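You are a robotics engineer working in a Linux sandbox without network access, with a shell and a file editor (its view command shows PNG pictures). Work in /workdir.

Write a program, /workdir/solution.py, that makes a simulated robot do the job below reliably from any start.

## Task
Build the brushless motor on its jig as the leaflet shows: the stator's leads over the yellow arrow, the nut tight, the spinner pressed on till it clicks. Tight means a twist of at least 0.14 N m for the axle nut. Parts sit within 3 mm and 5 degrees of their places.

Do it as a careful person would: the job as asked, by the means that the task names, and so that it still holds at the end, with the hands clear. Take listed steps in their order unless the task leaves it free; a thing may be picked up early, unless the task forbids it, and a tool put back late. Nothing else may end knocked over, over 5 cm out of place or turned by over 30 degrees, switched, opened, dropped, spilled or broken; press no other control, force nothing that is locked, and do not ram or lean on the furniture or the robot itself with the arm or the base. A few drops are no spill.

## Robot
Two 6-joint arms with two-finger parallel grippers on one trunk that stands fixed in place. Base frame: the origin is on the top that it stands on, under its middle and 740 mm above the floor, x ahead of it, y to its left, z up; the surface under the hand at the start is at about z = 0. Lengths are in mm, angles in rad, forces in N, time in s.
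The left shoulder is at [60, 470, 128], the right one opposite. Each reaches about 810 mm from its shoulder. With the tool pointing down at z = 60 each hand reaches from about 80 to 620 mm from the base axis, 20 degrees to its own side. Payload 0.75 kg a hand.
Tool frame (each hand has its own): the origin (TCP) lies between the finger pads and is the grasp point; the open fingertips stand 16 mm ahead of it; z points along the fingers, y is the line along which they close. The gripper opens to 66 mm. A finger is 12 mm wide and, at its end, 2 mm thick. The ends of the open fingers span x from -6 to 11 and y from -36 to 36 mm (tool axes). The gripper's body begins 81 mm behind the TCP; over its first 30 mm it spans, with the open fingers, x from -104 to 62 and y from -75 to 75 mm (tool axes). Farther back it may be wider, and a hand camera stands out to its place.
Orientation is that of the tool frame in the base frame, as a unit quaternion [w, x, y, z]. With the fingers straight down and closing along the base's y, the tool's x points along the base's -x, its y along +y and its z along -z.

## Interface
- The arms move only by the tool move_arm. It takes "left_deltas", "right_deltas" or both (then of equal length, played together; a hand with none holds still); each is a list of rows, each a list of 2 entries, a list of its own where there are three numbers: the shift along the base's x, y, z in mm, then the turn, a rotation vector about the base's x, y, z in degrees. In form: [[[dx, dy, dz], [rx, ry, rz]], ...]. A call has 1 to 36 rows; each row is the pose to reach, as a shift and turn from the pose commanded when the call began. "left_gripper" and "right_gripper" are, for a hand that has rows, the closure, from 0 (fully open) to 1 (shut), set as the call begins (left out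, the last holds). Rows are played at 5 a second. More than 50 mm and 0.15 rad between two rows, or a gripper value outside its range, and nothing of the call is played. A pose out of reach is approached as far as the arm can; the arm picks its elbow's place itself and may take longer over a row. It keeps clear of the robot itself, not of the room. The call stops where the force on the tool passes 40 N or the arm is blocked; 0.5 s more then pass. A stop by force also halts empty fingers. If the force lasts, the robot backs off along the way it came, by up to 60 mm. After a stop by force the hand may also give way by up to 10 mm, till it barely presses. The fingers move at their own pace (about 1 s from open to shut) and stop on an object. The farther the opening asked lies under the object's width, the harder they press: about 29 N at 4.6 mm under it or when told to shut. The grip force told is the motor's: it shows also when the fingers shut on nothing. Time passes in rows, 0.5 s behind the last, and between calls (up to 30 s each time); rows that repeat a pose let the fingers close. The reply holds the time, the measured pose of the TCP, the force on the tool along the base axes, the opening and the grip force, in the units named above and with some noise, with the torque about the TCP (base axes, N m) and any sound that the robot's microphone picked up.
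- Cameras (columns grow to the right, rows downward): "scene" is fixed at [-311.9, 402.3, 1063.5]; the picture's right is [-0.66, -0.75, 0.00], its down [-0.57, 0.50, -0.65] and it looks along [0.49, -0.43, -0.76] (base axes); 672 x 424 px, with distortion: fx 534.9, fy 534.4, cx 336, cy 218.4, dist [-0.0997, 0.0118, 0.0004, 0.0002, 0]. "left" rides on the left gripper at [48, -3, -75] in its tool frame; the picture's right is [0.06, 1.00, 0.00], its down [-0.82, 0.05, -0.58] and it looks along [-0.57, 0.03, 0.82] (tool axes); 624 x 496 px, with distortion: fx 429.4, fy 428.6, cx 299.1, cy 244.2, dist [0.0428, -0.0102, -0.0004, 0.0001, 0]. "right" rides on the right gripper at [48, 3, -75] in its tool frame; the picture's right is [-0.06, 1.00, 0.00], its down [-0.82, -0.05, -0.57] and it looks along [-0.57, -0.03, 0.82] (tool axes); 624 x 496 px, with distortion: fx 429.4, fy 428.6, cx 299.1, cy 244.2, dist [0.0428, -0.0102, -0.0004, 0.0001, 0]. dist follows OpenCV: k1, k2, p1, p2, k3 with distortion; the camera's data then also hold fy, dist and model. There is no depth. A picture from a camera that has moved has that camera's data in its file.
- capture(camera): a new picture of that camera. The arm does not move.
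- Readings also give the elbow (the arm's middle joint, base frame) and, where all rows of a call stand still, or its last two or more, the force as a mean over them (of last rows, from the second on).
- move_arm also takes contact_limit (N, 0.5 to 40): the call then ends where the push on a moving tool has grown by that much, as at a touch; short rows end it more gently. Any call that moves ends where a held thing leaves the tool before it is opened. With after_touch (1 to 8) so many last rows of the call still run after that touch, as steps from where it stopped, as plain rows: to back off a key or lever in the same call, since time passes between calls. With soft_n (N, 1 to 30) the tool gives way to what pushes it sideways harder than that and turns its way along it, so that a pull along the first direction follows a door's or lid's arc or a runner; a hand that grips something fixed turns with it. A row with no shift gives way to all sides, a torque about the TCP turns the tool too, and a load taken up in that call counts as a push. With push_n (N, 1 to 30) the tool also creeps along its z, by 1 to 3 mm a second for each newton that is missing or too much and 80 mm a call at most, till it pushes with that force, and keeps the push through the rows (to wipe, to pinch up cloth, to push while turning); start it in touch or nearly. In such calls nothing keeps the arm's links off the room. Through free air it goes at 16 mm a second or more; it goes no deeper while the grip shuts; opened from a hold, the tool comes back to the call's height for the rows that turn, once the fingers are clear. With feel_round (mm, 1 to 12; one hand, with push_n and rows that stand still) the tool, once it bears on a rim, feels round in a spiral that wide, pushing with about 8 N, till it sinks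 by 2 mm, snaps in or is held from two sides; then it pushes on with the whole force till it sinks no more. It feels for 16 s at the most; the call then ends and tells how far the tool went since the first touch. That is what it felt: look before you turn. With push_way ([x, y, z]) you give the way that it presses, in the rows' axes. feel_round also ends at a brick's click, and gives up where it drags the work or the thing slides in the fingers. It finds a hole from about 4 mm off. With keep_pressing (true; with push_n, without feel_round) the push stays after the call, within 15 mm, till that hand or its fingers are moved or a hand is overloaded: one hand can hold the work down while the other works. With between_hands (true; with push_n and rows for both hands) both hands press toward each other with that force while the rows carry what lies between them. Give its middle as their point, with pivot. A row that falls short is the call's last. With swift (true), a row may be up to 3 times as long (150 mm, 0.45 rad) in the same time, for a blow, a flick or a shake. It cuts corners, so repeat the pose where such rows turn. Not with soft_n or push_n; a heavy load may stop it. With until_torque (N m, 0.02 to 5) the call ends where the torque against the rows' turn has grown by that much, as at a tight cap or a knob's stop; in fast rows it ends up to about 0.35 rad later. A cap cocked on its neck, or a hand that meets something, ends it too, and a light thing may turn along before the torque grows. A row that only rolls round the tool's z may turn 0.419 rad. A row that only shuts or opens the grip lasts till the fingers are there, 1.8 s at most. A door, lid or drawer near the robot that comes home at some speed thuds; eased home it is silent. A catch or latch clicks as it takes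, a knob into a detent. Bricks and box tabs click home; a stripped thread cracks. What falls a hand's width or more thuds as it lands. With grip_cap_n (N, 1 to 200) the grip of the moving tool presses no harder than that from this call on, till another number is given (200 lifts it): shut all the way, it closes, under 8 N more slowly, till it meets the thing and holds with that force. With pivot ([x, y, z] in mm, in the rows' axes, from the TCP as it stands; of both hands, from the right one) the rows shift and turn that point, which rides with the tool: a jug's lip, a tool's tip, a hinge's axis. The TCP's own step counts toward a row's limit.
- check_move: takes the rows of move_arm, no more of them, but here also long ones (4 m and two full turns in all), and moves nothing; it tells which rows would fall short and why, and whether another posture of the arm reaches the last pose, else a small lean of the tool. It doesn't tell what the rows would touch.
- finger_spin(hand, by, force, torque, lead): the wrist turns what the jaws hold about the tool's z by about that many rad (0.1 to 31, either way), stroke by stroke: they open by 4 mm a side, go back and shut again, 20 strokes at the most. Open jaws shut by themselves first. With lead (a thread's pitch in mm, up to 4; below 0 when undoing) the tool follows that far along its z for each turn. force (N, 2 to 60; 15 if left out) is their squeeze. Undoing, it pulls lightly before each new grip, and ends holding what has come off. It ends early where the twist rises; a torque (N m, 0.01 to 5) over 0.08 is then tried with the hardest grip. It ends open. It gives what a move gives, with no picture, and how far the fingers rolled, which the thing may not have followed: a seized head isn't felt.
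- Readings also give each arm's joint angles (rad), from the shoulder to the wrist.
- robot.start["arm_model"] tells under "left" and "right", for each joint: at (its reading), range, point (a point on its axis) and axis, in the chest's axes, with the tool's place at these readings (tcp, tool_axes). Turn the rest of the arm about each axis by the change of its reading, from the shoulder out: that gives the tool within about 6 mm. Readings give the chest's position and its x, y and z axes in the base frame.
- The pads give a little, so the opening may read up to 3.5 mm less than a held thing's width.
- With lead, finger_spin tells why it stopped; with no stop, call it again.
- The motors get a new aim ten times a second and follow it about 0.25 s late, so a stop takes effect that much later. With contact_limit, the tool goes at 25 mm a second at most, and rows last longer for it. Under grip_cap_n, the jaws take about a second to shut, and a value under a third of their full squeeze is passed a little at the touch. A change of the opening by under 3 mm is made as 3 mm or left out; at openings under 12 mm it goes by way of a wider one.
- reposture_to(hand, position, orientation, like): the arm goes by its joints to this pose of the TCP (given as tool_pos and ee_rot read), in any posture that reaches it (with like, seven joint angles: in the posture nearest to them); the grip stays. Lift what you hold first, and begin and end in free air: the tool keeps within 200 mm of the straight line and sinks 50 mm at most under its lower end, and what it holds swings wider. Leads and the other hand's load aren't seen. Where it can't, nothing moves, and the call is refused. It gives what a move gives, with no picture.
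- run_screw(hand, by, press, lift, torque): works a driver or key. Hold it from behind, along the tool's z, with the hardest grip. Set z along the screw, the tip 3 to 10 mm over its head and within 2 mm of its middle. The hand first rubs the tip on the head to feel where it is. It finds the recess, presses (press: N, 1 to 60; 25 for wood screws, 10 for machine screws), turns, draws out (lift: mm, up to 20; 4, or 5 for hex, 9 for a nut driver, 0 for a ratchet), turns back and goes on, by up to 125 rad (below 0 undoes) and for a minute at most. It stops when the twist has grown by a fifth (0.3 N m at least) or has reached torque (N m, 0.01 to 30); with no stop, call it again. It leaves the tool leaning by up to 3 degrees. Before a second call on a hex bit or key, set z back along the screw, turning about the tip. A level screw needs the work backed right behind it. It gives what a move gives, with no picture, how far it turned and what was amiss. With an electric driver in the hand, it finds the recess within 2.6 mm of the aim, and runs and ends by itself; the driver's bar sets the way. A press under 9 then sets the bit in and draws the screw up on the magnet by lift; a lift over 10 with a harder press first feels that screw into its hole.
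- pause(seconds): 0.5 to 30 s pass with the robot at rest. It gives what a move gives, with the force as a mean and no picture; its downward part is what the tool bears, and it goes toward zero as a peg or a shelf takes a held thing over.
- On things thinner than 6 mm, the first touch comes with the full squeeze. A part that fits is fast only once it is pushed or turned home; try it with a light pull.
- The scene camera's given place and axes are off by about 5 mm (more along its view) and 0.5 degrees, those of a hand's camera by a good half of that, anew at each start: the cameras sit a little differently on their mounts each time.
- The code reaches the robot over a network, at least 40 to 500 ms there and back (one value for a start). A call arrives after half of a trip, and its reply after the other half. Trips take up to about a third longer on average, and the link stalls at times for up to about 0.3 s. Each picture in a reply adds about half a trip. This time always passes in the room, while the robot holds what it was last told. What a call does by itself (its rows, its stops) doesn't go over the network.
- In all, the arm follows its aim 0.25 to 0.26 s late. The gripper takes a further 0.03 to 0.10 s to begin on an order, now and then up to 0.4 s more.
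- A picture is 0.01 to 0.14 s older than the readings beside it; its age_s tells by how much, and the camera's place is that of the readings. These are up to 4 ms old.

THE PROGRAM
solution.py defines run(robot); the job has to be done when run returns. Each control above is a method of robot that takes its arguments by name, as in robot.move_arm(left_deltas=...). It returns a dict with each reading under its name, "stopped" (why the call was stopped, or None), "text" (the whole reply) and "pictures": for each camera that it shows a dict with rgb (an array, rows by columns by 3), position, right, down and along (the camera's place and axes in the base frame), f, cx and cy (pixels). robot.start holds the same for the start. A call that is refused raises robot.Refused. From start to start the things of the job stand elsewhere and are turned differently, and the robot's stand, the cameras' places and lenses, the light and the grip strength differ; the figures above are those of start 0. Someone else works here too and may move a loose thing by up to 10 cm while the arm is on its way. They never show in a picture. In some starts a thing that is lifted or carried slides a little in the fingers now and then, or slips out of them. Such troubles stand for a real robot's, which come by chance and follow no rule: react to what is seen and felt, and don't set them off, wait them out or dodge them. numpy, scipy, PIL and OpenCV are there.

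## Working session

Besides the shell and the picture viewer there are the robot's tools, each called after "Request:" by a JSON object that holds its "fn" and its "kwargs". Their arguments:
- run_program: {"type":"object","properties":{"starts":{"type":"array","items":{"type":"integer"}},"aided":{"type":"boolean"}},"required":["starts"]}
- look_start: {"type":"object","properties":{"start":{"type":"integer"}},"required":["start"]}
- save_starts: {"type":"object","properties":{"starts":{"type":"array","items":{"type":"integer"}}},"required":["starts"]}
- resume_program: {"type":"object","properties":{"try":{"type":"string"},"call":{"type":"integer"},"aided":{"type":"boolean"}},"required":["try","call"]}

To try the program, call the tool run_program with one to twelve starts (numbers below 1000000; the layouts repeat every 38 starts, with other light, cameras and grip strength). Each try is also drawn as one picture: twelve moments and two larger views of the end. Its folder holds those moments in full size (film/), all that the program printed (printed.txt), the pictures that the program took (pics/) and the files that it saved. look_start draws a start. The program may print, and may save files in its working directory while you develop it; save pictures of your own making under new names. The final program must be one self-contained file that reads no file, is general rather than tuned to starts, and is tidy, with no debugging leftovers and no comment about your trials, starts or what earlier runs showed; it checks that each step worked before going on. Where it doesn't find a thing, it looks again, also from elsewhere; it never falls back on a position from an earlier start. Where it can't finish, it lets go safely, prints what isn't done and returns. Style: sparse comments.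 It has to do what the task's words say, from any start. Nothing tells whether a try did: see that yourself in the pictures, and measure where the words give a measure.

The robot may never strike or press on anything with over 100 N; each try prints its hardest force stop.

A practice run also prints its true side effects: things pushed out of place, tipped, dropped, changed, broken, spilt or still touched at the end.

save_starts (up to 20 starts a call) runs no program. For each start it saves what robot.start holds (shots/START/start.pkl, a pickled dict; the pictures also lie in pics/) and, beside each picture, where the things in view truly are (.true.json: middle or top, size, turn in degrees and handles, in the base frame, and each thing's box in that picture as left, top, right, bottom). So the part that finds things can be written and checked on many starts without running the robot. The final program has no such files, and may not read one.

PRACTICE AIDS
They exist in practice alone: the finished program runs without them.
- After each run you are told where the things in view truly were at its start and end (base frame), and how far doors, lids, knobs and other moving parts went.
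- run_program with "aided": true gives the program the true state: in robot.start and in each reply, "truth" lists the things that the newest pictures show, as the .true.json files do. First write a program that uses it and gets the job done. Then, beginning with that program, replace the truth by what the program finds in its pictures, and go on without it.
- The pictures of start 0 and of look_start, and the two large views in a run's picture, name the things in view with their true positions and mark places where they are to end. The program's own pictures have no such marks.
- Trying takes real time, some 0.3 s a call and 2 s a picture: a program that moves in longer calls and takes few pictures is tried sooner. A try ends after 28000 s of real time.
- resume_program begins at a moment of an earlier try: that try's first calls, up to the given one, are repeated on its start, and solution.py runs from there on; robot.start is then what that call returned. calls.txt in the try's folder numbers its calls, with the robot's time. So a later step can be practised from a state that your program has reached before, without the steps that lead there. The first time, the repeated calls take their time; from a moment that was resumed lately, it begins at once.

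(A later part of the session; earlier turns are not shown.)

```bash
cd /workdir && cat src/40_parts.py src/50_hand.py
```

```text
# ---------------------------------------------------------------- the parts
# A part's frame lies in the middle of its foot, with z along its bore.

def stator_coils():
    ends, sides = [], []
    for angle in (np.arange(12) + 0.5) * np.pi / 6:
        u, v = heading(angle), heading(angle + np.pi / 2)
        ends.append(line(u * 20.9 - 2 * v + Z * 17.7, u * 20.9 + 2 * v + Z * 17.7, 2, u, COPPER))
        ends.append(line(u * 13.75 - 2 * v + Z * 18, u * 13.75 + 2 * v + Z * 18, 2, -u, COPPER))
        for side in (v, -v):
            edge = side * 3.44 + Z * 17.7
            sides.append(line(u * 16 + edge, u * 19 + edge, 2, side, COPPER))
    return np.concatenate(ends), np.concatenate(sides)


COIL_ENDS, COIL_SIDES = stator_coils()
LEADS = np.concatenate([line((26, 5.77, 2.66), (35, 5.77, 2.66), 8, Y, BLUE),
                        line((26, -5.77, 2.66), (35, -5.77, 2.66), 8, -Y, RED)])


def leads_shape(eye):
    return LEADS[~behind(LEADS[:, 0], eye, 23.5, 0, 18)]


def stator_shape(eye):
    return np.concatenate([COIL_ENDS, turned_away(COIL_SIDES, eye), leads_shape(eye)])


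def bearing_shape(eye):
    return np.concatenate([arc(11.23, 8, 36, RED), bore(7.48, 8, 24, RED)])


def spacer_shape(eye):
    return np.concatenate([outline([(8, 0), (8, 8.6)], BRASS, eye, 1.5),
                           turned_away(bore(5.2, 8.6, 20, BRASS), eye)])


def bell_shape(eye):
    ring = arc(28.24, 19.2, 48, BLUE)
    return np.concatenate([ring[~behind(ring[:, 0], eye, 18, 19.2, 41)], bore(8.31, 41, 24, ANY),
                           turned_away(arc(16.47, 41, 36, ANY), eye, 0.05), flanks(16.47, 27, 38, 4, ANY, eye)])


def collar_shape(eye):
    return np.concatenate([outline([(11.02, 3.3), (11.02, 10)], RED, eye),
                           turned_away(bore(5.31, 10, 20, RED), eye)])


def nut_shape(eye):
    return outline([(12.03, 0), (12.03, 12.5)], DARK, eye)


def spinner_shape(eye):
    edges = outline([(19.8, 0), (19.5, 18.5), (18.1, 29.5), (13.3, 41.2), (6, 48.7), (0.5, 51.3)], ANY, eye, 2.5)
    return np.concatenate([edges, arc(16.8, 0, 36, DARK)]) if eye[2] < -25 else edges


class Part:
    """waist is the width that the fingers grip, tips how far over its foot they end, seat its foot's height."""

    def __init__(self, name, shape, radius, height, waist, tips, seat):
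        self.name, self.shape, self.radius, self.height = name, shape, radius, height
        self.waist, self.tips, self.seat = waist, tips, seat
        self.middle = Z * height / 2


STATOR = Part("stator", stator_shape, 23.5, 18, 46, 6.5, 25.4)
LOWER_BEARING = Part("lower bearing", bearing_shape, 13, 8, 26, 2.5, 43)
SPACER = Part("spacer", spacer_shape, 8, 9, 16, 2.5, 51)
UPPER_BEARING = Part("upper bearing", bearing_shape, 13, 8, 26, 2.5, 60)
BELL = Part("rotor bell", bell_shape, 28.3, 41, 33, 25, 29.4)
COLLAR = Part("collar", collar_shape, 11, 10, 22, 4.2, 68.4)
NUT = Part("nut", nut_shape, 12.2, 13, 24, 3, 79)
SPINNER = Part("spinner", spinner_shape, 19.8, 51.3, 39, 7, 66)
PARTS = [STATOR, LOWER_BEARING, SPACER, UPPER_BEARING, BELL, COLLAR, NUT, SPINNER]


def turned(T, part, angle):
    """A part's pose after a turn about the vertical through its middle."""
    middle = apply(T, part.middle)
    return pose(rot(Z * angle), middle) @ shift(-middle) @ T


def spun(T, count=24):
    return np.array([T @ pose(rot(Z * 2 * np.pi * k / count)) for k in range(count)])


def lead_signal(picture, T):
    """How plainly the blue, yellow and red leads show where a stator at T has them."""
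    along, across, lead = np.meshgrid([27, 29.5, 32, 34.5], [-1.5, 0, 1.5], [3.85, 0, -3.85])
    pixels = picture.project(np.stack([along, across + lead, 0 * along + 3.5], -1), T)
    blue, yellow, red = np.moveaxis(sample(picture.rgb, pixels), 2, 0)
    signal = np.minimum((blue - yellow) @ BLUE, (red - yellow) @ RED) / (yellow.mean(-1) + 20)
    return np.sort(signal * picture.shows(pixels).all(-1), 1)[:, -2].max()


def by_leads(picture, T):
    """Which of the twelve like turns of a stator its leads show; None if they are hidden."""
    poses = spun(T, 12)
    signals = [lead_signal(picture, S) for S in poses]
    return poses[np.argmax(signals)] if max(signals) > 0.5 else None


def recognise(picture, part, T, span, rise, lean):
    """The best fit of a part within span mm sideways of T; its height and lean may be about so far off."""
    if part in (NUT, COLLAR, SPACER):
        lean = 0.015  # Their outlines do not tell a lean.
    angles = {STATOR: (0, 0.17, -0.17), SPINNER: (0, 0.15, -0.15)}.get(part, [0])
    starts = [T] + [best_shift(picture, part.shape, turned(T, part, angle), span)[1] for angle in angles]
    level = T[:3, :3].T @ np.diag([4, 4, rise])
    slack = [*norm(level), lean, lean, 0.15 if part is STATOR else 1e-3]

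    def best(poses):
        return max((Fit([picture], part.shape, S, slack, (7, 5, 3, 2, 2)) for S in poses), key=lambda fit: fit.hits)

    fit = best(starts)
    if fit.quality < 0.8 and lean > 0.02:
        leant = [nudged(T, [0, 0, 0, *heading(angle) * 1.2 * lean]) for angle in np.arange(6) * np.pi / 3]
        fit = best([fit.pose] + [best_shift(picture, part.shape, turned(S, part, angle), span)[1]
                                 for S in leant for angle in angles])
    if part is STATOR:
        led = by_leads(picture, fit.pose)
        if led is not None:
            fit = Fit([picture], part.shape, led, slack, (3, 2, 2))
        fit.leads_seen = led is not None
    return fit

# ---------------------------------------------------------------- an arm

JOINTS = [0, 1, 3, 4, 5, 6]
DEAD_BAND = np.array([3.5, 11, 10, 3.5, 4.5, 6]) / 1000
# Joint offsets, sag, the camera's seat (shift, turn) and the shoulder's seat (shift, tilt).
FLAWS = np.array([0.05] * 6 + [0.02] * 6 + [1, 1, 1] + [0.006] * 3 + [15, 15, 3, 0.003, 0.003])


class Chain:
    def __init__(self, start, side):
        model, chest = start["arm_model"][side], np.array(start["chest position"])
        self.rest = np.array(model["at"])[JOINTS]
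        self.low, self.high = np.array(model["range"])[JOINTS].T
        self.high[0] = 1.39  # Turned farther inward, the arm would meet the trunk.
        self.points = np.array(model["point"])[JOINTS] + chest
        self.axes = unit(np.array(model["axis"])[JOINTS])
        self.tip = pose(orthonormal(np.array(model["tool_axes"]).T), model["tcp"] + chest)
        self.shoulder = self.points[1]
        straight, J = self.solve(np.r_[self.rest[:3], 0, 0, 0])
        self.signs = np.sign((straight[:3, :3].T @ J[3:])[[2, 1, 2], [3, 4, 5]])

    def solve(self, q):
        """The tool's pose and Jacobian."""
        R, t, axes, points = np.eye(3), np.zeros(3), [], []
        for axis, point, turn in zip(self.axes, self.points, q - self.rest):
            axes.append(R @ axis)
            points.append(R @ point + t)
            R = R @ rot(axis * turn)
            t = points[-1] - R @ point
        T = pose(R, t) @ self.tip
        return T, np.r_[np.cross(axes, T[:3, 3] - points).T, np.array(axes).T]

    def forward(self, q):
        return self.solve(q)[0]

    def refine(self, T, q):
        for _ in range(8):
            now, J = self.solve(q)
            miss = np.r_[T[:3, 3] - now[:3, 3], rotvec(T[:3, :3] @ now[:3, :3].T)]
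            step = np.linalg.lstsq(J, miss, rcond=1e-6)[0]
            q = q + step / max(1, abs(step).max() / 0.3)
            if abs(step).max() < 1e-4:
                break
        return q

    def inverse(self, T):
        """Joints for a pose, with the elbow up and the wrist bent down; None if out of reach."""
        elbow, wrist = self.points[2], self.points[4]
        upper, fore = norm(elbow - self.shoulder), norm(wrist - elbow)
        goal = apply(T @ inv(self.tip), wrist) - self.shoulder
        if not 130 < norm(goal) < upper + fore - 7 or self.off_base(T) < 180:
            return None

        def angles(v):
            d = norm(v)
            lift = np.arcsin(v[2] / d) + np.arccos((upper ** 2 + d * d - fore ** 2) / (2 * upper * d))
            bend = np.arccos((upper ** 2 + fore ** 2 - d * d) / (2 * upper * fore))
            return np.array([azimuth(v) * self.axes[0, 2], -lift, -bend])

        q = self.rest.copy()
        q[:3] += angles(goal) - angles(wrist - self.shoulder)
        q[0] = wrap(q[0])
        q[3:] = 0
        R = self.forward(q)[:3, :3].T @ T[:3, :3]
        q[3:] = np.arctan2(R[1, 2], R[0, 2]), np.arccos(np.clip(R[2, 2], -1, 1)), np.arctan2(R[2, 1], -R[2, 0])
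        q[3:] *= self.signs
        if (q < self.low + 0.05).any() or (q > self.high - 0.05).any() or not self.tucked_in(q, 8):
            return None
        return q

    def tucked_in(self, q, margin=0):
        """Whether the elbow keeps off any wall beside or behind the arm."""
        turns = q - self.rest
        elbow = rot(self.axes[0] * turns[0]) @ rot(self.axes[1] * turns[1]) @ (self.points[2] - self.shoulder)
        return elbow[1] * np.sign(self.shoulder[1]) < 70 - margin and elbow[0] > margin - 180

    def off_base(self, T):
        return norm(apply(T, -Z * 90) - self.shoulder + Z * 78)

    def at_ease(self, q):
        """Whether there is room left for small corrections round these joint angles."""
        return (q[4] > 0.3 and q[2] > 0.65 and (q > self.low + 0.13).all() and (q < self.high - 0.09).all()
                and self.off_base(self.forward(q)) > 190)


def finger_shape(width):
    edges = []
    for s in (-1, 1):
        y = s * (width / 2 + 0.1)
        edges += [line((7.2, y, 16), (0.1, y, 16), 6, -s * Y, DARK),
                  line((-1.73, y, 14), (-9.75, y, -34), 14, -s * Y - X, DARK),
                  line((9.03, y + 2.05 * s, 14.5), (11.78, y + 6.67 * s, 2), 10, X + Z, DARK)]
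    return lambda eye: np.concatenate(edges)


class Hand:
    """One arm. Its poses are true ones: the readings corrected by what its camera saw of the jig."""

    def __init__(self, robot, side):
        self.robot, self.side = robot, side
        self.chain = Chain(robot.start, side)
        self.bias, self.first, self.pairs = np.zeros(3), np.eye(3), []
        self.note(robot.start)
        self.first = self.read[:3, :3]
        # The hand starts out told to point straight down, and sags a little from there.
        sag = rotvec(DOWN @ self.first.T) * (slant(self.read) < 0.05)
        self.aim = self.q + DEAD_BAND * (np.linalg.pinv(self.chain.solve(self.q)[1][3:5] * DEAD_BAND) @ sag[:2])
        self.lag = np.array([-DEAD_BAND, DEAD_BAND])
        self.mount = inv(self.read) @ Picture(robot.start["pictures"][side]).told
        self.seat = self.mount
        self.flaws = np.zeros(len(FLAWS))
        self.sights = []
        self.part = self.held = None

    def note(self, reply):
        self.reply = reply
        w, *xyz = reply[self.side + "_ee_rot"]
        self.read = pose(Rotation.from_quat([*xyz, w]).as_matrix(), reply[self.side + "_tool_pos"])
        unbiased = shift(self.bias - self.read[:3, :3] @ self.first.T @ self.bias) @ self.read
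        self.q = self.chain.refine(unbiased, np.array(reply[self.side + "_joint angles"])[JOINTS])
        self.width = reply[self.side + "_width"]
        self.force = np.array(reply[self.side + "_wrist_force"])

    def camera(self, q, flaws=None):
        f = self.flaws if flaws is None else flaws
        load = -self.chain.solve(q)[1][2] / 400
        base = pose(rot([f[21], f[22], 0]), f[18:21])
        return base @ self.chain.forward(q + f[:6] + f[6:12] * load) @ nudged(self.seat, f[12:18])

    def tool(self, q=None):
        return self.camera(self.q if q is None else q) @ inv(self.seat)

    def joints(self, T):
        read = T
        for _ in range(3):
            q = self.chain.inverse(read)
            if q is None:
                return None
            read = T @ inv(self.tool(q)) @ self.chain.forward(q)
        return self.chain.inverse(read)

    def look(self):
        picture = Picture(self.robot.capture(camera=self.side)["pictures"][self.side])
        tool = picture.told @ inv(self.mount)
        # The camera's and the tool's readings differ by a constant shift.
        self.pairs.append(np.c_[np.eye(3) - self.read[:3, :3] @ self.first.T, tool[:3, 3] - self.read[:3, 3]])
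        rows = np.concatenate(self.pairs + [0.3 * np.eye(3, 4)])
        self.bias = np.linalg.lstsq(rows[:, :3], rows[:, 3], rcond=None)[0]
        self.q = picture.q = self.chain.refine(tool, self.q)
        picture.pose = self.camera(picture.q)
        corners = np.array([[8.7, 0, 16], [-1.4, 0, 16], [8.7, 1.5, 16], [-12.5, 0, -50], [20, 20, -35],
                            [20, 70, -35], [-12.5, 70, -50]]) + Y * self.width / 2
        for s in (-1, 1):
            picture.hide(picture.lens(apply(inv(self.seat), corners * [1, s, 1])))
        return picture

    def find_fingers(self, pictures):
        """Learns where the camera really sits from where it sees the open fingers."""
        views = [copy.copy(picture) for picture in pictures]
        for view in views:
            view.pose, view.free = np.eye(4), np.ones_like(view.free)
        fits = [Fit(views, finger_shape(66), inv(self.mount), [3, 3, 4, 0.007, 0.007, 0.007], (14, 8, 4, 2, 2),
                    inv(self.mount) @ shift([x, y, 0])) for x in (-3, 3) for y in (-4, 0, 4)]
        best = max(fits, key=lambda fit: fit.hits)
        if best.quality > 0.6:
            self.seat = inv(best.pose)
        return best.quality > 0.6

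    def learn(self, picture=None, jig=None, fit=None):
        """Works out the arm's flaws, with a new sight of the jig if there is one."""
        if picture:
            play = np.diag([0.25] * 3 + [0.0012] * 3) ** 2
            spread = 4 * np.linalg.inv(fit.info + 1e-6 * np.eye(6)) + play
            weight = np.linalg.inv(np.linalg.cholesky(spread))
            self.sights.append((picture.q, inv(picture.pose) @ fit.pose, jig, weight))

        def misses(z):
            seen = [weight @ offset(T, inv(self.camera(q, z * FLAWS)) @ jig) for q, T, jig, weight in self.sights]
            return np.concatenate([z, *seen])

        self.flaws = FLAWS * least_squares(misses, self.flaws / FLAWS, method="lm", ftol=1e-4, xtol=1e-4).x

    def rows(self, aims):
        start = self.chain.forward(self.aim)
        return [[(T[:3, 3] - start[:3, 3]).round(3).tolist(),
                 np.degrees(rotvec(T[:3, :3] @ start[:3, :3].T)).round(4).tolist()]
                for T in map(self.chain.forward, aims)]

    def allowed(self, path):
        """Whether the robot can follow a path of joint poses without meeting itself."""
        picks = np.unique(np.linspace(0, len(path) - 1, 30).round().astype(int))
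        try:
            reply = self.robot.check_move(**{self.side + "_deltas": self.rows(np.array(path)[picks])})
        except self.robot.Refused:
            return False
        return not any("fall short" in key for key in reply)

    def play(self, aims, **options):
        """Sends joint aims as rows; tells whether they were all played."""
        self.note(self.robot.move_arm(**{self.side + "_deltas": self.rows(aims)}, **options))
        done = not self.reply["stopped"] and not any("out of reach" in key for key in self.reply)
        self.aim = np.array(aims[-1] if done else self.q)
        return done

    def grip(self, width, **options):
        self.play([self.aim] * 2, **{self.side + "_gripper": float(np.clip(1 - width / 66, 0, 1))}, **options)

    def between(self, a, b, step=28):
        """Joint poses that lead from one to another in rows of allowed length."""
        poses = [self.chain.forward(a + (b - a) * k / 4) for k in range(5)]
        moves = np.array([offset(A, B) for A, B in zip(poses, poses[1:])])
        count = int(4 * max(norm(moves[:, :3]).max() / step, norm(moves[:, 3:]).max() / 0.1)) + 1
        return [a + (b - a) * k / count for k in range(1, count + 1)]

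    def straight(self, A, B, step=6):
        """Joint poses along a straight line; None if part of it is out of reach."""
        move = offset(A, B)
        count = int(max(norm(move[:3]) / step, norm(move[3:]) / 0.05)) + 1
        path = [self.joints(nudged(A, move * k / count)) for k in range(1, count + 1)]
        if any(q is None for q in path) or abs(np.diff([path[0], *path], axis=0)).max() > 0.3:
            return None
        return path

    def slide(self, T, step=6, **options):
        path = self.straight(self.tool(), T, step)
        if path is None or abs(path[0] - self.q).max() > 0.3:
            return False
        return self.follow(path, **options)

    def follow(self, path, **options):
        """Goes through joint poses, leading each joint by the lag that its friction causes."""
        path = np.array([self.q, *path])
        ways = np.clip(np.diff(path, axis=0) / 0.001, -1, 1)
        aims = path[1:] + self.lag.mean(0) + ways * (self.lag[1] - self.lag[0]) / 2
        for first in range(0, len(aims), 30):
            if not self.play(aims[first:first + 30], **options):
                return False
        for j in np.flatnonzero((abs(ways[-1]) == 1) & (abs(path[-1] - path[-5:][0]) > 0.006)):
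            self.lag[:, j] += 0.6 * (self.aim[j] - self.q[j] - self.lag[int(ways[-1, j] > 0), j])
        return True

    def settle(self, T, sideways=0.5, upright=1.0, angle=0.015, point=(0, 0, 0), tries=14):
        """Nudges the sticking joints till the tool, or a point on it, is where T puts it."""
        scale = np.array([sideways, sideways, upright, angle, angle, 1.5 * angle])
        for _ in range(tries):
            now = self.tool()
            miss = np.r_[apply(T, point) - apply(now, point), rotvec(T[:3, :3] @ now[:3, :3].T)] / scale
            if max(norm(miss[:2]), abs(miss[2]), norm(miss[3:5]), abs(miss[5])) < 1:
                return True
            J = self.chain.solve(self.q)[1]
            J[:3] += np.cross(J[3:].T, now[:3, :3] @ point).T
            step = cheapest_step(J / scale[:, None], miss)
            step /= max(1, abs(step).max() / 0.03)
            way, before = (step > 0).astype(int), self.q
            lead = np.where(step == 0, np.clip(self.aim - before, *(self.lag + [[1], [-1]] * DEAD_BAND * 0.6)),
                            self.lag[way, range(6)])
            if not self.play([before + step + lead]) or norm(self.force) > 17:
                return False
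            for j in np.flatnonzero(step):
                change = self.aim[j] - self.q[j] - self.lag[way[j], j]
                if abs(self.q[j] - before[j]) < 0.001:
                    change = np.sign(step[j]) * max(0.001, 0.2 * DEAD_BAND[j], 0.6 * abs(step[j]))
                else:
                    change *= 0.6
                self.lag[way[j], j] += change
                self.lag[1 - way[j], j] += 0.4 * change
            half = np.clip((self.lag[1] - self.lag[0]) / 2, 0.6 * DEAD_BAND, 1.6 * DEAD_BAND)
            self.lag = self.lag.mean(0) + [-half, half]
        return False


def cheapest_step(J, miss):
    """The joint step that best removes a miss, moving few joints, as each lands with some scatter."""
    best = (np.inf, None)
    for choice in range(1, 64):
        used = (choice >> np.arange(6)) % 2 == 1
        step = np.zeros(6)
        step[used] = np.linalg.lstsq(J[:, used], miss, rcond=None)[0]
        scatter = np.where(abs(step) > 0.003, 0.0015, 0.0025) * used
        cost = ((miss - J @ step) ** 2).sum() + ((J * scatter) ** 2).sum()
        if cost < best[0]:
            best = (cost, step)
    return best[1]
```

```bash
cd /workdir && cat src/60_room.py src/65_moves.py
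```

```text
# ---------------------------------------------------------------- keeping clear

RIGHT_SHOULDER = np.array([60, -470])
BOARD_TOP, BOARD_HALF = 12.0, np.array([90, 95])
# The pegs on the two boards, as (x, y, radius, top).
STATOR_PEGS = [(-55, -55, 7, 26), (50, -55, 7, 26), (50, 40, 5, 26), (-35, 40, 16.5, 16.5), (-35, 40, 9, 27)]
ROTOR_PEGS = [(-45, -55, 5, 25), (50, -55, 3.5, 17)]


class Solid:
    """A box, or a cylinder along z, between two corners in some frame."""

    def __init__(self, T, low, high, turned=False):
        low, high = np.array(low, float), np.array(high, float)
        self.into, self.half, self.turned = inv(T @ shift((low + high) / 2)), (high - low) / 2, turned

    def distance(self, points):
        local = abs(apply(self.into, points))
        gaps = local - self.half
        if self.turned:
            gaps = np.stack([norm(local[..., :2]) - self.half[0], gaps[..., 2]], -1)
        return norm(np.maximum(gaps, 0)) + np.minimum(gaps.max(-1), 0)


def cylinder(T, radius, low, high):
    return Solid(T, (-radius, -radius, low), (radius, radius, high), True)


def part_solids(part, T):
    if part is BELL:
        return [cylinder(T, 28.3, 0, 20), cylinder(T, 16.5, 20, 41)]
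    leads = [Solid(T, (20, -6, 0), (44, 6, 5))] if part is STATOR else []
    return [cylinder(T, part.radius, 0, part.height)] + leads


def lattice(low, high, step):
    axes = [np.linspace(a, b, int(np.ceil((b - a) / step)) + 1) for a, b in zip(low, high)]
    return np.stack(np.meshgrid(*axes), -1).reshape(-1, 3)


@functools.lru_cache
def gripper_balls(width):
    """Balls (x, y, z, radius) that cover the gripper, in the tool's frame."""
    balls = []
    for depth in (0, 3, 7, 12, 18, 25, 33, 42, 52, 63, 74):
        front, thick = 8.7 + 0.22 * depth + max(0, depth - 40) * 0.7, 1.8 + 0.37 * min(depth, 55)
        points = lattice((-1.4 - 0.167 * depth, 0, 0), (front, thick, 0), 5 + depth / 5)
        for s in (-1, 1):
            balls.append(np.c_[(points + [0, width / 2, 16 - depth]) * [1, s, 1], np.full(len(points), depth / 25)])
    for low, high, step in [((-22, -72, -108), (29, 72, -84), 19), ((32, -12, -93), (60, 12, -70), 14),
                            ((-103, -24, -152), (-20, 24, -103), 25)]:
        points = lattice(low, high, step)
        balls.append(np.c_[points, np.full(len(points), 8)])
    balls.append([[0, 0, z, 48] for z in (-150, -180, -210)])
    return np.concatenate(balls)


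def load_balls(part, held):
    rings = [arc(r, z, 12, ANY)[:, 0] for r in (part.radius, part.radius / 2) for z in (0, part.height / 2)]
    points = np.concatenate(rings + [[Z * part.height]] + ([[X * 33, X * 44]] if part is STATOR else []))
    return np.c_[apply(held, points), np.zeros(len(points))]


class Room:
    """What stands about, as lists of solids under names."""

    def __init__(self):
        base = np.eye(4)
        self.boards = []
        self.solids = {
            "table": [Solid(base, (-2000, -2000, -100), (2000, 2000, 0))],
            "robot": [cylinder(base, 60, 0, 600)]
            + [cylinder(shift([60, y, 0]), r, 0, z) for y in (-470, 470) for r, z in ((105, 22), (65, 150))]}

    def add_board(self, T, pegs):
        self.boards.append(T)
        self.solids.setdefault("pegs", []).extend(cylinder(T @ shift([x, y, 0]), r, 0, z) for x, y, r, z in pegs)
        self.solids.setdefault("boards", []).append(Solid(T, (*-BOARD_HALF, 0), (*BOARD_HALF, BOARD_TOP)))
        self.solids.setdefault("rails", []).append(Solid(T, (-90, 87, 0), (90, 95, 34)))

    def ground(self, points, margin=0):
        """The height of what lies under points; NaN within a margin of a board's edge."""
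        heights = np.zeros(np.shape(points)[:-1])
        for T in self.boards:
            outside = (abs(apply(inv(T), points)[..., :2]) - BOARD_HALF).max(-1)
            heights += np.where(abs(outside) < margin, np.nan, BOARD_TOP * (outside < 0))
        return heights

    def gaps(self, poses, balls, skip=()):
        """The gap to each solid at each pose."""
        poses = np.reshape(poses, (-1, 4, 4))
        points = balls[:, :3] @ poses[:, :3, :3].transpose(0, 2, 1) + poses[:, None, :3, 3]
        solids = [solid for name, group in self.solids.items() if name not in skip for solid in group]
        return np.array([(solid.distance(points) - balls[:, 3]).min(1) for solid in solids]).T

    def crowding(self, poses, balls, skip=(), room=8):
        """A cost for each pose that grows as things come near, and is infinite where they touch."""
        gaps = self.gaps(poses, balls, skip)
        return np.where(gaps.min(1) < 0.3, np.inf, (np.maximum(1 - gaps / room, 0) ** 2).sum(1))


# ---------------------------------------------------------------- planning moves

HOVER = 36.0
PAD = 3.6  # The middle of the finger pads lies this far toward the camera from the tool's axis.


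def within_reach(hand, T):
    """Joints for a pose, or for one a little nearer to or farther from the shoulder."""
    outward = unit((T[:3, 3] - hand.chain.shoulder) * [1, 1, 0])
    for change in (0, -15, 15, -35, 35, -70, 70, -120):
        q = hand.joints(shift(outward * change) @ T)
        if q is not None:
            return q
    return None


def twist(hand, tools):
    """How far the wrist has to roll for these tool poses."""
    outward = unit((tools[..., :3, 3] - hand.chain.shoulder) * [1, 1, 0])
    return np.arccos(np.clip((tools[..., :3, 1] * np.cross(Z, outward)).sum(-1), -1, 1))


def comfortable(hand, tools):
    return all(q is not None and hand.chain.at_ease(q) for q in map(hand.joints, tools))


def route(hand, room, goal, onward=()):
    """A clear path of joint poses to a goal, as low as it can be; None if there is none."""
    balls = gripper_balls(round(hand.width))
    if hand.part:
        balls = np.concatenate([balls, load_balls(hand.part, hand.held)])
    now, end, beyond = hand.tool(), hand.joints(goal), [hand.joints(T) for T in onward]
    if any(q is None for q in [end, *beyond]):
        return None
    middle = pose(facing(0), [290, 0.5 * hand.chain.shoulder[1], 230])
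    ways = [(height, []) for height in (0, 85, 118, 150, 200, 260)] + [(170, [middle])]
    for height, detour in ways[int(norm(goal[:2, 3] - now[:2, 3]) > 70):]:
        raised = [[shift(Z * (height - T[2, 3])) @ T] if T[2, 3] < height - 5 else [] for T in (now, goal)]
        stops = [hand.q, *(within_reach(hand, T) for T in raised[0] + detour + raised[1]), end]
        if any(q is None for q in stops):
            continue
        legs = list(zip(stops, stops[1:]))
        poses = np.array([now] + [hand.tool(q) for a, b in legs for q in hand.between(a, b, 10)])
        gaps = room.gaps(poses, balls)
        needed = [gaps[k] - 1 + 0.25 * norm(poses[:, :3, 3] - poses[k, :3, 3])[:, None] for k in (0, -1)]
        if (gaps >= np.minimum(12, np.minimum(*needed))).all():
            path = [q for a, b in legs for q in [a] + hand.between(a, b)][1:]
            if all(map(hand.chain.tucked_in, path[2:])) and hand.allowed(path + beyond):
                return path
    return None


def viewpoint(hand, target, turn, lean, distance):
    """The tool pose from which the camera sees a target just beyond the fingertips."""
    R = facing(azimuth(target - hand.chain.shoulder) + turn, lean)
    return pose(R, target - R @ (hand.seat[:3, 3] + distance * np.array([-0.45, 0, 0.893])))


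def grasps(part, T):
    """Tool poses in the frame of a part at T that come from above, with a cost for each."""
    up = T[2, :3]
    if abs(up[2]) > 0.87:
        yaws, reach = np.radians(np.arange(5, 360, 10)), 3
    else:
        yaws = azimuth(up) + np.radians([0, 12, -12, 24, -24, 180, 168, 192, 156, 204])
        reach = 0.35 * part.radius
    found = []
    for yaw in yaws:
        for lean in np.radians(np.arange(-180, 180, 7.5)):
            R = facing(yaw, lean)
            if up @ R[:, 2] > -0.6 or up[2] > 0.87 and abs(lean) > 0.8:
                continue
            height = min(part.tips + 3 + 4 * abs(np.sin(lean)), part.height - 3 * (abs(lean) > 0.8))
            if up[2] < -0.87:
                height = min(height, part.height / 2)
            pad = np.array([0 if part is NUT and lean == 0 else PAD, 0, 16 - reach])
            cost = 4 * np.arccos(min(1, -up @ R[:, 2])) ** 2 + 12 * (up @ R[:, 1]) ** 2
            found.append((pose(R, Z * height - R @ pad), cost + (part is STATOR and abs(R[0, 1]) > 0.8)))
    return np.array([G for G, _ in found]), np.array([cost for _, cost in found])


class OnAxle:
    """The poses in which a part can end on the axle."""

    def __init__(self, jig, part):
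        poses = spun(jig @ shift(Z * part.seat))
        self.poses = poses[[len(poses) // 2]] if part is STATOR else poses
        self.rise = max(AXLE_TOP, NUT.seat + NUT.height * (part is SPINNER)) + 14 - part.seat
        self.steepest = 0.1 if part is NUT else 1.45 if part is SPINNER else 1.0

    def ends(self, held):
        return self.poses


class SetAside:
    """Poses in which a part can rest on free spots, standing or else lying."""
    rise, steepest = 30, 1.0

    def __init__(self, part, spots, lying):
        self.part, self.spots, self.lying = part, spots, lying

    def ends(self, held):
        if not self.lying:
            return np.concatenate([spun(spot, 8) for spot in self.spots])
        up = unit(-inv(held)[:3, 2] * [1, 1, 0])
        laid = pose(np.array([Z, np.cross(up, Z), up]), Z * self.part.radius) @ shift(-self.part.middle)
        return self.spots @ laid


def best_place(hand, room, part, held, goal):
    """The cheapest of a goal's poses that the hand can take a part down to, and its cost."""
    places = goal.ends(held)
    places = places[slant(places @ inv(held)) < goal.steepest]
    tools = places @ inv(held)
    if len(tools):
        costs = room.crowding(shift(Z * 2.5) @ tools, gripper_balls(round(part.waist + 6)), [part])
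        costs += 0.5 * twist(hand, tools) ** 2 + 4 * slant(tools) ** 2
        for k in np.argsort(costs)[:min(40, np.isfinite(costs).sum())]:
            if comfortable(hand, [shift(Z * up) @ tools[k] for up in (-3, goal.rise)]):
                return places[k], costs[k]
    return None, np.inf


def best_grasps(hand, room, part, T, goal):
    """Grasps that are clear and in reach at both ends, as (cost, grasp, opening), best first."""
    choices, base_costs = grasps(part, T)
    useful = [slant(goal.ends(inv(G))[:1] @ G)[0] < goal.steepest - 0.05 for G in choices]
    choices, base_costs = choices[useful], base_costs[useful]
    tools, options, found = T @ choices, [], []
    for spare, extra in ((15, 0), (9, 1.5)) if len(tools) else ():
        opening = min(66, round(part.waist + spare))
        costs = base_costs + extra + 0.15 * twist(hand, tools) ** 2
        for back in (0, 15, HOVER):
            costs = costs + room.crowding(tools @ shift(-Z * back), gripper_balls(opening), [part]) / 2
        options += [(cost, G, opening) for cost, G in zip(costs, choices) if cost < np.inf]
    for cost, G, opening in sorted(options, key=lambda option: option[0]):
        if comfortable(hand, [T @ G, T @ G @ shift(-Z * HOVER), shift(Z * 30) @ T @ G]):
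            cost += best_place(hand, room, part, inv(G), goal)[1]
            if cost < np.inf:
                found.append((cost, G, opening))
            if len(found) == 12:
                break
    return sorted(found, key=lambda option: option[0])


def free_spots(hand, room, part, lying):
    """Clear places on the table or a board that a hand can reach, and the right one take a part from."""
    width = {STATOR: 40, SPINNER: 32}.get(part, part.radius + 4)
    points = lattice((140, -540, 0), (500, 140, 0), 12)
    points[:, 2] = room.ground(points, width + 6)
    points = points[np.isfinite(points[:, 2])]
    spots = np.array([shift(P) for P in points])
    ring = np.concatenate([arc(r, z, 10, ANY)[:, 0] for r in (width, width / 2, 1) for z in (6, 22)])
    gaps = room.gaps(spots, np.c_[ring, np.zeros(len(ring))], ["table", "boards", part]).min(1)
    far = np.maximum(norm(points[:, :2] - hand.chain.shoulder[:2]), norm(points[:, :2] - RIGHT_SHOULDER))
    costs = np.maximum(1 - gaps / 45, 0) * 3 + (np.maximum(abs(far - 400) - 90, 0) / 80) ** 2
    chosen = []
    for k in np.argsort(np.where(gaps > 8, costs, np.inf))[:(gaps > 8).sum()]:
        if all(norm(points[k] - spot[:3, 3]) > 45 for spot in chosen):
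            chosen.append(spots[k])
        if len(chosen) == 5:
            break
    if not lying or not chosen:
        return np.array(chosen)
    spots = np.concatenate([spun(spot, 12) for spot in chosen])
    tools = spots @ pose(facing(np.pi, 0.75), Z * (part.radius + 12))
    near = norm((tools @ [0, 0, -200, 1])[:, :2] - RIGHT_SHOULDER)
    clear = room.gaps(tools, gripper_balls(round(part.waist + 15)), ["table", part]).min(1) > 4
    return spots[clear & (near > 230) & (near < 520)]
```

```bash
cd /workdir && cat src/70_job.py
```

```text
# ---------------------------------------------------------------- handling

PARKING = {"left": pose(facing(0), [330, 450, 260]), "right": pose(facing(0), [330, -450, 260])}
TURNS = (0, 0.7, -0.7, 1.5, -1.5, 2.3, -2.3)
NUT_START, NUT_PITCH, NUT_TORQUE = 85.0, 1.25, 0.2


class Bench:
    """The two hands and what is known of the things round them."""

    def __init__(self, robot):
        self.robot = robot
        self.right, self.left = Hand(robot, "right"), Hand(robot, "left")
        self.room = Room()
        self.jig = None
        self.stack = []
        self.loose = {}

    def set_jig(self, T):
        self.jig = T
        self.room.solids["jig"] = [Solid(T, (-50, -60, 0), (50, 60, JIG_TOP)), cylinder(T, 42, 0, 26),
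                                   cylinder(T, 5, 0, AXLE_TOP)]

    def set_part(self, part, T):
        self.loose[part], self.room.solids[part] = T, part_solids(part, T)

    def travel(self, hand, goal, onward=()):
        """Goes to a pose by a clear way; tells whether there was one."""
        path = route(hand, self.room, goal, onward)
        done = path is not None and hand.follow(path)
        say("travel", hand.side, goal[:3, 3], path and len(path), done, hand.tool()[:3, 3] - goal[:3, 3], hand.reply["stopped"]) #dev
        if hand.part and hand.width < hand.part.waist - 8:
            raise Trouble(f"the {hand.part.name} slipped out of the hand")
        return done

    def view(self, hand, target, wishes):
        """A picture of a target from the first of some (turn, lean, distance) that can be reached."""
        for wish in wishes:
            T = viewpoint(hand, target, *wish)
            sight = np.linspace(apply(T, hand.seat[:3, 3]), target, 12)[:-3]
            if (hand.joints(T) is not None and self.room.gaps(T, gripper_balls(66)).min() > 15
                    and self.room.gaps(np.eye(4), np.c_[sight, np.zeros(9)], ["jig"]).min() > 5
                    and self.travel(hand, T)):
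                return hand.look()
        return None

    def calibrate(self, hand):
        """Learns an arm's flaws by looking at the jig from several sides."""
        if hand is self.right:
            views = [[(turn, lean, distance)] for turn, lean, distance in [
                (0, 0, 320), (0, -0.3, 215), (1.2, 0.1, 210), (2.3, -0.1, 210), (0, 0.1, 205),
                (-1.2, 0.1, 210), (-2.3, -0.1, 210), (-0.6, -0.2, 270), (0.5, 0.45, 230)]]
        else:
            views = [[(turn, lean + more, distance + 150 * more) for more in np.arange(0, 0.65, 0.1)]
                     for turn, lean, distance in [(0, 0.1, 340), (0.35, 0.3, 290), (-0.35, 0.3, 290),
                                                  (0, 0.5, 260), (0, 0.2, 250)]]
        pictures = []
        for wishes in views:
            picture = self.view(hand, apply(self.jig, Z * 35), wishes)
            if picture is None:
                continue
            pictures.append(picture)
            if len(pictures) == 1:
                hand.find_fingers(pictures)
                picture.pose = hand.camera(picture.q)
            guess = self.jig
            if len(hand.sights) < 3:
                guess = spot_jig(picture, self.jig[:3, 3], 60, azimuth(self.jig[:3, 0]) + np.arange(-2, 3) * 0.07)[0]
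            fit = Fit([picture], jig_shape(self.stack), guess, [30, 30, 30, 0.1, 0.1, 0.1], (10, 7, 5, 3, 2, 2))
            say("cal", hand.side, fit.hits, fit.quality, offset(self.jig, fit.pose) * DEG) #dev
            if fit.quality > 0.55 and fit.hits > 40:
                hand.learn(picture, self.jig, fit)
        if len(hand.sights) < 2 or not hand.find_fingers(pictures):
            raise Trouble(f"the {hand.side} arm could not take its bearings from the jig")
        hand.learn()
        say("flaws", hand.flaws[:12] * 1000, hand.flaws[12:15], hand.flaws[15:18] * 1000, hand.flaws[18:], offset(hand.mount, hand.seat) * DEG, hand.bias) #dev

    def take(self, hand, part, options):
        """Grips a loose part by the first grasp that the arm can get to, and lifts it."""
        T = self.loose[part]
        for _, grasp, opening in options:
            hand.grip(opening)
            if self.travel(hand, T @ grasp @ shift(-Z * HOVER), [T @ grasp]):
                break
        else:
            raise Trouble(f"there is no way to the {part.name}")
        for span, back in ((12, 5), (4, 0)):
            fit = recognise(hand.look(), part, T, span, 2, 0.08)
            say("take", part.name, fit.hits, fit.quality, offset(T, fit.pose) * DEG, "truth", truth(part, fit.pose)) #dev
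            if fit.quality < 0.5:
                raise Trouble(f"the {part.name} is not where it was")
            T = fit.pose
            if back:
                hand.slide(T @ grasp @ shift(-Z * back))
        ok = hand.settle(T @ grasp, 0.9, 0.9, 0.025, (PAD, 0, 13))
        say("settled", ok, offset(T @ grasp, hand.tool()) * DEG, hand.force) #dev
        if norm(offset(T @ grasp, hand.tool())[:3]) > 3 or norm(hand.force) > 17:
            raise Trouble(f"the fingers met something beside the {part.name}")
        hand.grip(0)
        say("gripped", hand.width, hand.reply[hand.side + "_grasp_force"], offset(T @ grasp, hand.tool()) * DEG, hand.force) #dev
        hand.part, hand.held = part, inv(hand.tool()) @ T
        del self.room.solids[part]
        hand.slide(shift(Z * 28) @ hand.tool())
        self.check_hold(hand, hand.look())

    def check_hold(self, hand, picture):
        """Sees how the part now sits between the fingers."""
        part, tool = hand.part, hand.tool()
        if hand.width < part.waist - 8:
            raise Trouble(f"the {part.name} is not in the hand")
        fit = recognise(picture, part, tool @ hand.held, 6, 2.5, 0.08)
        say("hold", part.name, hand.width, fit.hits, fit.quality, offset(hand.held, inv(tool) @ fit.pose) * DEG, "truth", truth(part, fit.pose)) #dev
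        if fit.quality < 0.5:
            raise Trouble(f"the {part.name} has turned in the hand")
        hand.held = inv(tool) @ fit.pose

    def sight_jig(self, picture, part=None, T=None):
        """The jig's pose as this picture has it, leaving out what a part at T covers."""
        view = picture.without(T, part.radius + 1, 0, part.height) if part else picture
        fit = Fit([view], jig_shape(self.stack), self.jig, [1.5, 1.5, 1, 0.004, 0.004, 0.006], (7, 5, 3, 2, 2))
        say("jig", fit.hits, fit.quality, offset(self.jig, fit.pose) * DEG) #dev
        return fit.pose if fit.quality > 0.5 and fit.hits > 20 else self.jig

    def bring(self, hand, goal):
        """Carries the held part to above the best of a goal's poses, and gives that pose."""
        place, _ = best_place(hand, self.room, hand.part, hand.held, goal)
        if place is None or not self.travel(hand, shift(Z * goal.rise) @ place @ inv(hand.held), [place @ inv(hand.held)]):
            raise Trouble(f"there is no way to take the {hand.part.name} down")
        return place

    def line_up(self, hand, place, height):
        """Brings the held part to a height over its place on the axle; gives the place as last seen."""
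        on_jig = inv(self.jig) @ place
        for _ in range(5):
            picture = hand.look()
            self.check_hold(hand, picture)
            place = self.sight_jig(picture, hand.part, hand.tool() @ hand.held) @ on_jig
            over = shift(Z * height) @ place
            miss = offset(over, hand.tool() @ hand.held)
            say("miss", miss * DEG) #dev
            if norm(miss[:2]) < 0.9 and abs(miss[2]) < 2 and norm(miss[3:5]) < 0.03 and abs(miss[5]) < 0.035:
                break
            if norm(miss[:3]) > 5 or norm(miss[3:]) > 0.06:
                hand.slide(over @ inv(hand.held), 4)
            hand.settle(over @ inv(hand.held), 0.6, 1.3, 0.015, hand.held[:3, 3])
        return place

    def lower(self, hand, place, beyond=1.0):
        """Takes the held part straight down to its place, or till it bears on something."""
        def height():
            return (hand.tool() @ hand.held - place)[2, 3]

        aim = height()
        while aim > -beyond:
            aim = max(aim - (7 if aim > 10 else 3.5), -beyond)
            free = hand.slide(shift(Z * aim) @ place @ inv(hand.held), 3)
            say("down", aim, free, offset(place, hand.tool() @ hand.held) * DEG, hand.force, hand.width, hand.reply["stopped"]) #dev
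            if not free or hand.force[2] > 9 and height() > aim + 1.5:
                break
        return height()

    def release(self, hand, rise):
        part, T = hand.part, hand.tool() @ hand.held
        hand.grip(min(66, part.waist + 14))
        hand.part = hand.held = None
        self.set_part(part, T)
        hand.slide(shift(Z * rise) @ hand.tool())

    def set_aside(self, hand, goal):
        self.lower(hand, self.bring(hand, goal), 6)
        self.release(hand, 40)

    def fetch(self, part):
        """Takes a part in the right hand, shifting it first if it lies badly."""
        goal = OnAxle(self.jig, part)
        for _ in range(4):
            T = self.locate(part)
            options = best_grasps(self.right, self.room, part, T, goal)
            say("grasps", [(round(float(c), 1), round(float(np.degrees(slant(T @ g)))), o) for c, g, o in options]) #dev
            if options:
                return self.take(self.right, part, options)
            self.shift_part(part)
        raise Trouble(f"the {part.name} cannot be taken")

    def shift_part(self, part):
        """Moves a part to where the right hand can take it well."""
        for hand in (self.right, self.left):
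            for lying in (False, True):
                spots = free_spots(hand, self.room, part, lying)
                goal = SetAside(part, spots, lying)
                options = best_grasps(hand, self.room, part, self.loose[part], goal) if len(spots) else []
                say("shift", hand.side, lying, len(spots), [(round(float(c), 1), round(float(np.degrees(slant(self.loose[part] @ g)))), o) for c, g, o in options]) #dev
                if not options:
                    continue
                if hand is self.left:
                    self.park(self.right)
                    if not hand.sights:
                        self.calibrate(hand)
                self.take(hand, part, options)
                self.set_aside(hand, goal)
                if hand is self.left:
                    self.park(hand)
                return
        raise Trouble(f"neither hand can take the {part.name} where it lies")

    def park(self, hand):
        hand.grip(66)
        if not self.travel(hand, PARKING[hand.side]):
            raise Trouble(f"the {hand.side} arm cannot get out of the way")

    def survey(self):
        """Pictures of the whole working area."""
        pictures = []
        for k, x in enumerate((130, 270, 410, 540)):
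            for y in (-520, -345, -170, 5, 180)[::-1 if k % 2 else 1]:
                wishes = [(turn, lean, 340) for turn in (0, 0.8, -0.8, 1.7, -1.7) for lean in (-0.15, 0.05, 0.25, 0.45)]
                pictures.append(self.view(self.right, np.array([x, y, 10.0]), wishes))
        return [picture for picture in pictures if picture]

    def thread_on(self, part):
        """Lowers the held part over the axle and lets go of it there."""
        hand, goal = self.right, OnAxle(self.jig, part)
        stop = NUT_START - NUT.seat if part is NUT else 0
        place = self.line_up(hand, self.bring(hand, goal), goal.rise - 10)
        gap = self.lower(hand, shift(Z * stop) @ place)
        hand.look() #dev
        say("at seat", gap, offset(self.jig, hand.tool() @ hand.held) * DEG) #dev
        if part is NUT:
            self.tighten()
        self.release(hand, 25 if part is not SPINNER else 60)

    def tighten(self):
        hand = self.right
        for _ in range(6):
            hand.note(self.robot.finger_spin(hand="right", by=12, force=15, torque=NUT_TORQUE, lead=NUT_PITCH))
            hand.aim = hand.q + hand.lag.mean(0)
            say("spin", hand.reply["fingers rolled"], hand.reply["stopped"], offset(self.jig, hand.tool() @ hand.held) * DEG) #dev
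            if hand.reply["stopped"]:
                break

    def press_home(self):
        hand = self.right
        T = self.loose[SPINNER]
        hand.grip(24)
        tool = self.jig @ pose(facing(azimuth(self.jig[:3, 3] - hand.chain.shoulder)), Z * (T[2, 3] + 42))
        tool = tool @ shift([-PAD, 0, -16])
        self.travel(hand, shift(Z * 22) @ tool)
        hand.look()
        hand.settle(shift(Z * 6) @ tool, 0.6, 1.5, 0.02)
        hand.look()
        for depth in range(-3, 30, 2):
            free = hand.follow([hand.joints(shift(-Z * depth) @ tool)])
            say("press", depth, free, offset(tool, hand.tool()) * DEG, hand.force, hand.width, hand.reply["stopped"], [k for k in hand.reply if not k.startswith(("left", "right"))]) #dev
            hand.look() #dev
            say(SPY.truth and [t for t in SPY.truth if "spinner" in t["name"]]) #dev
            if not free or hand.force[2] > 34:
                break
        hand.slide(shift(Z * 30) @ tool)
```

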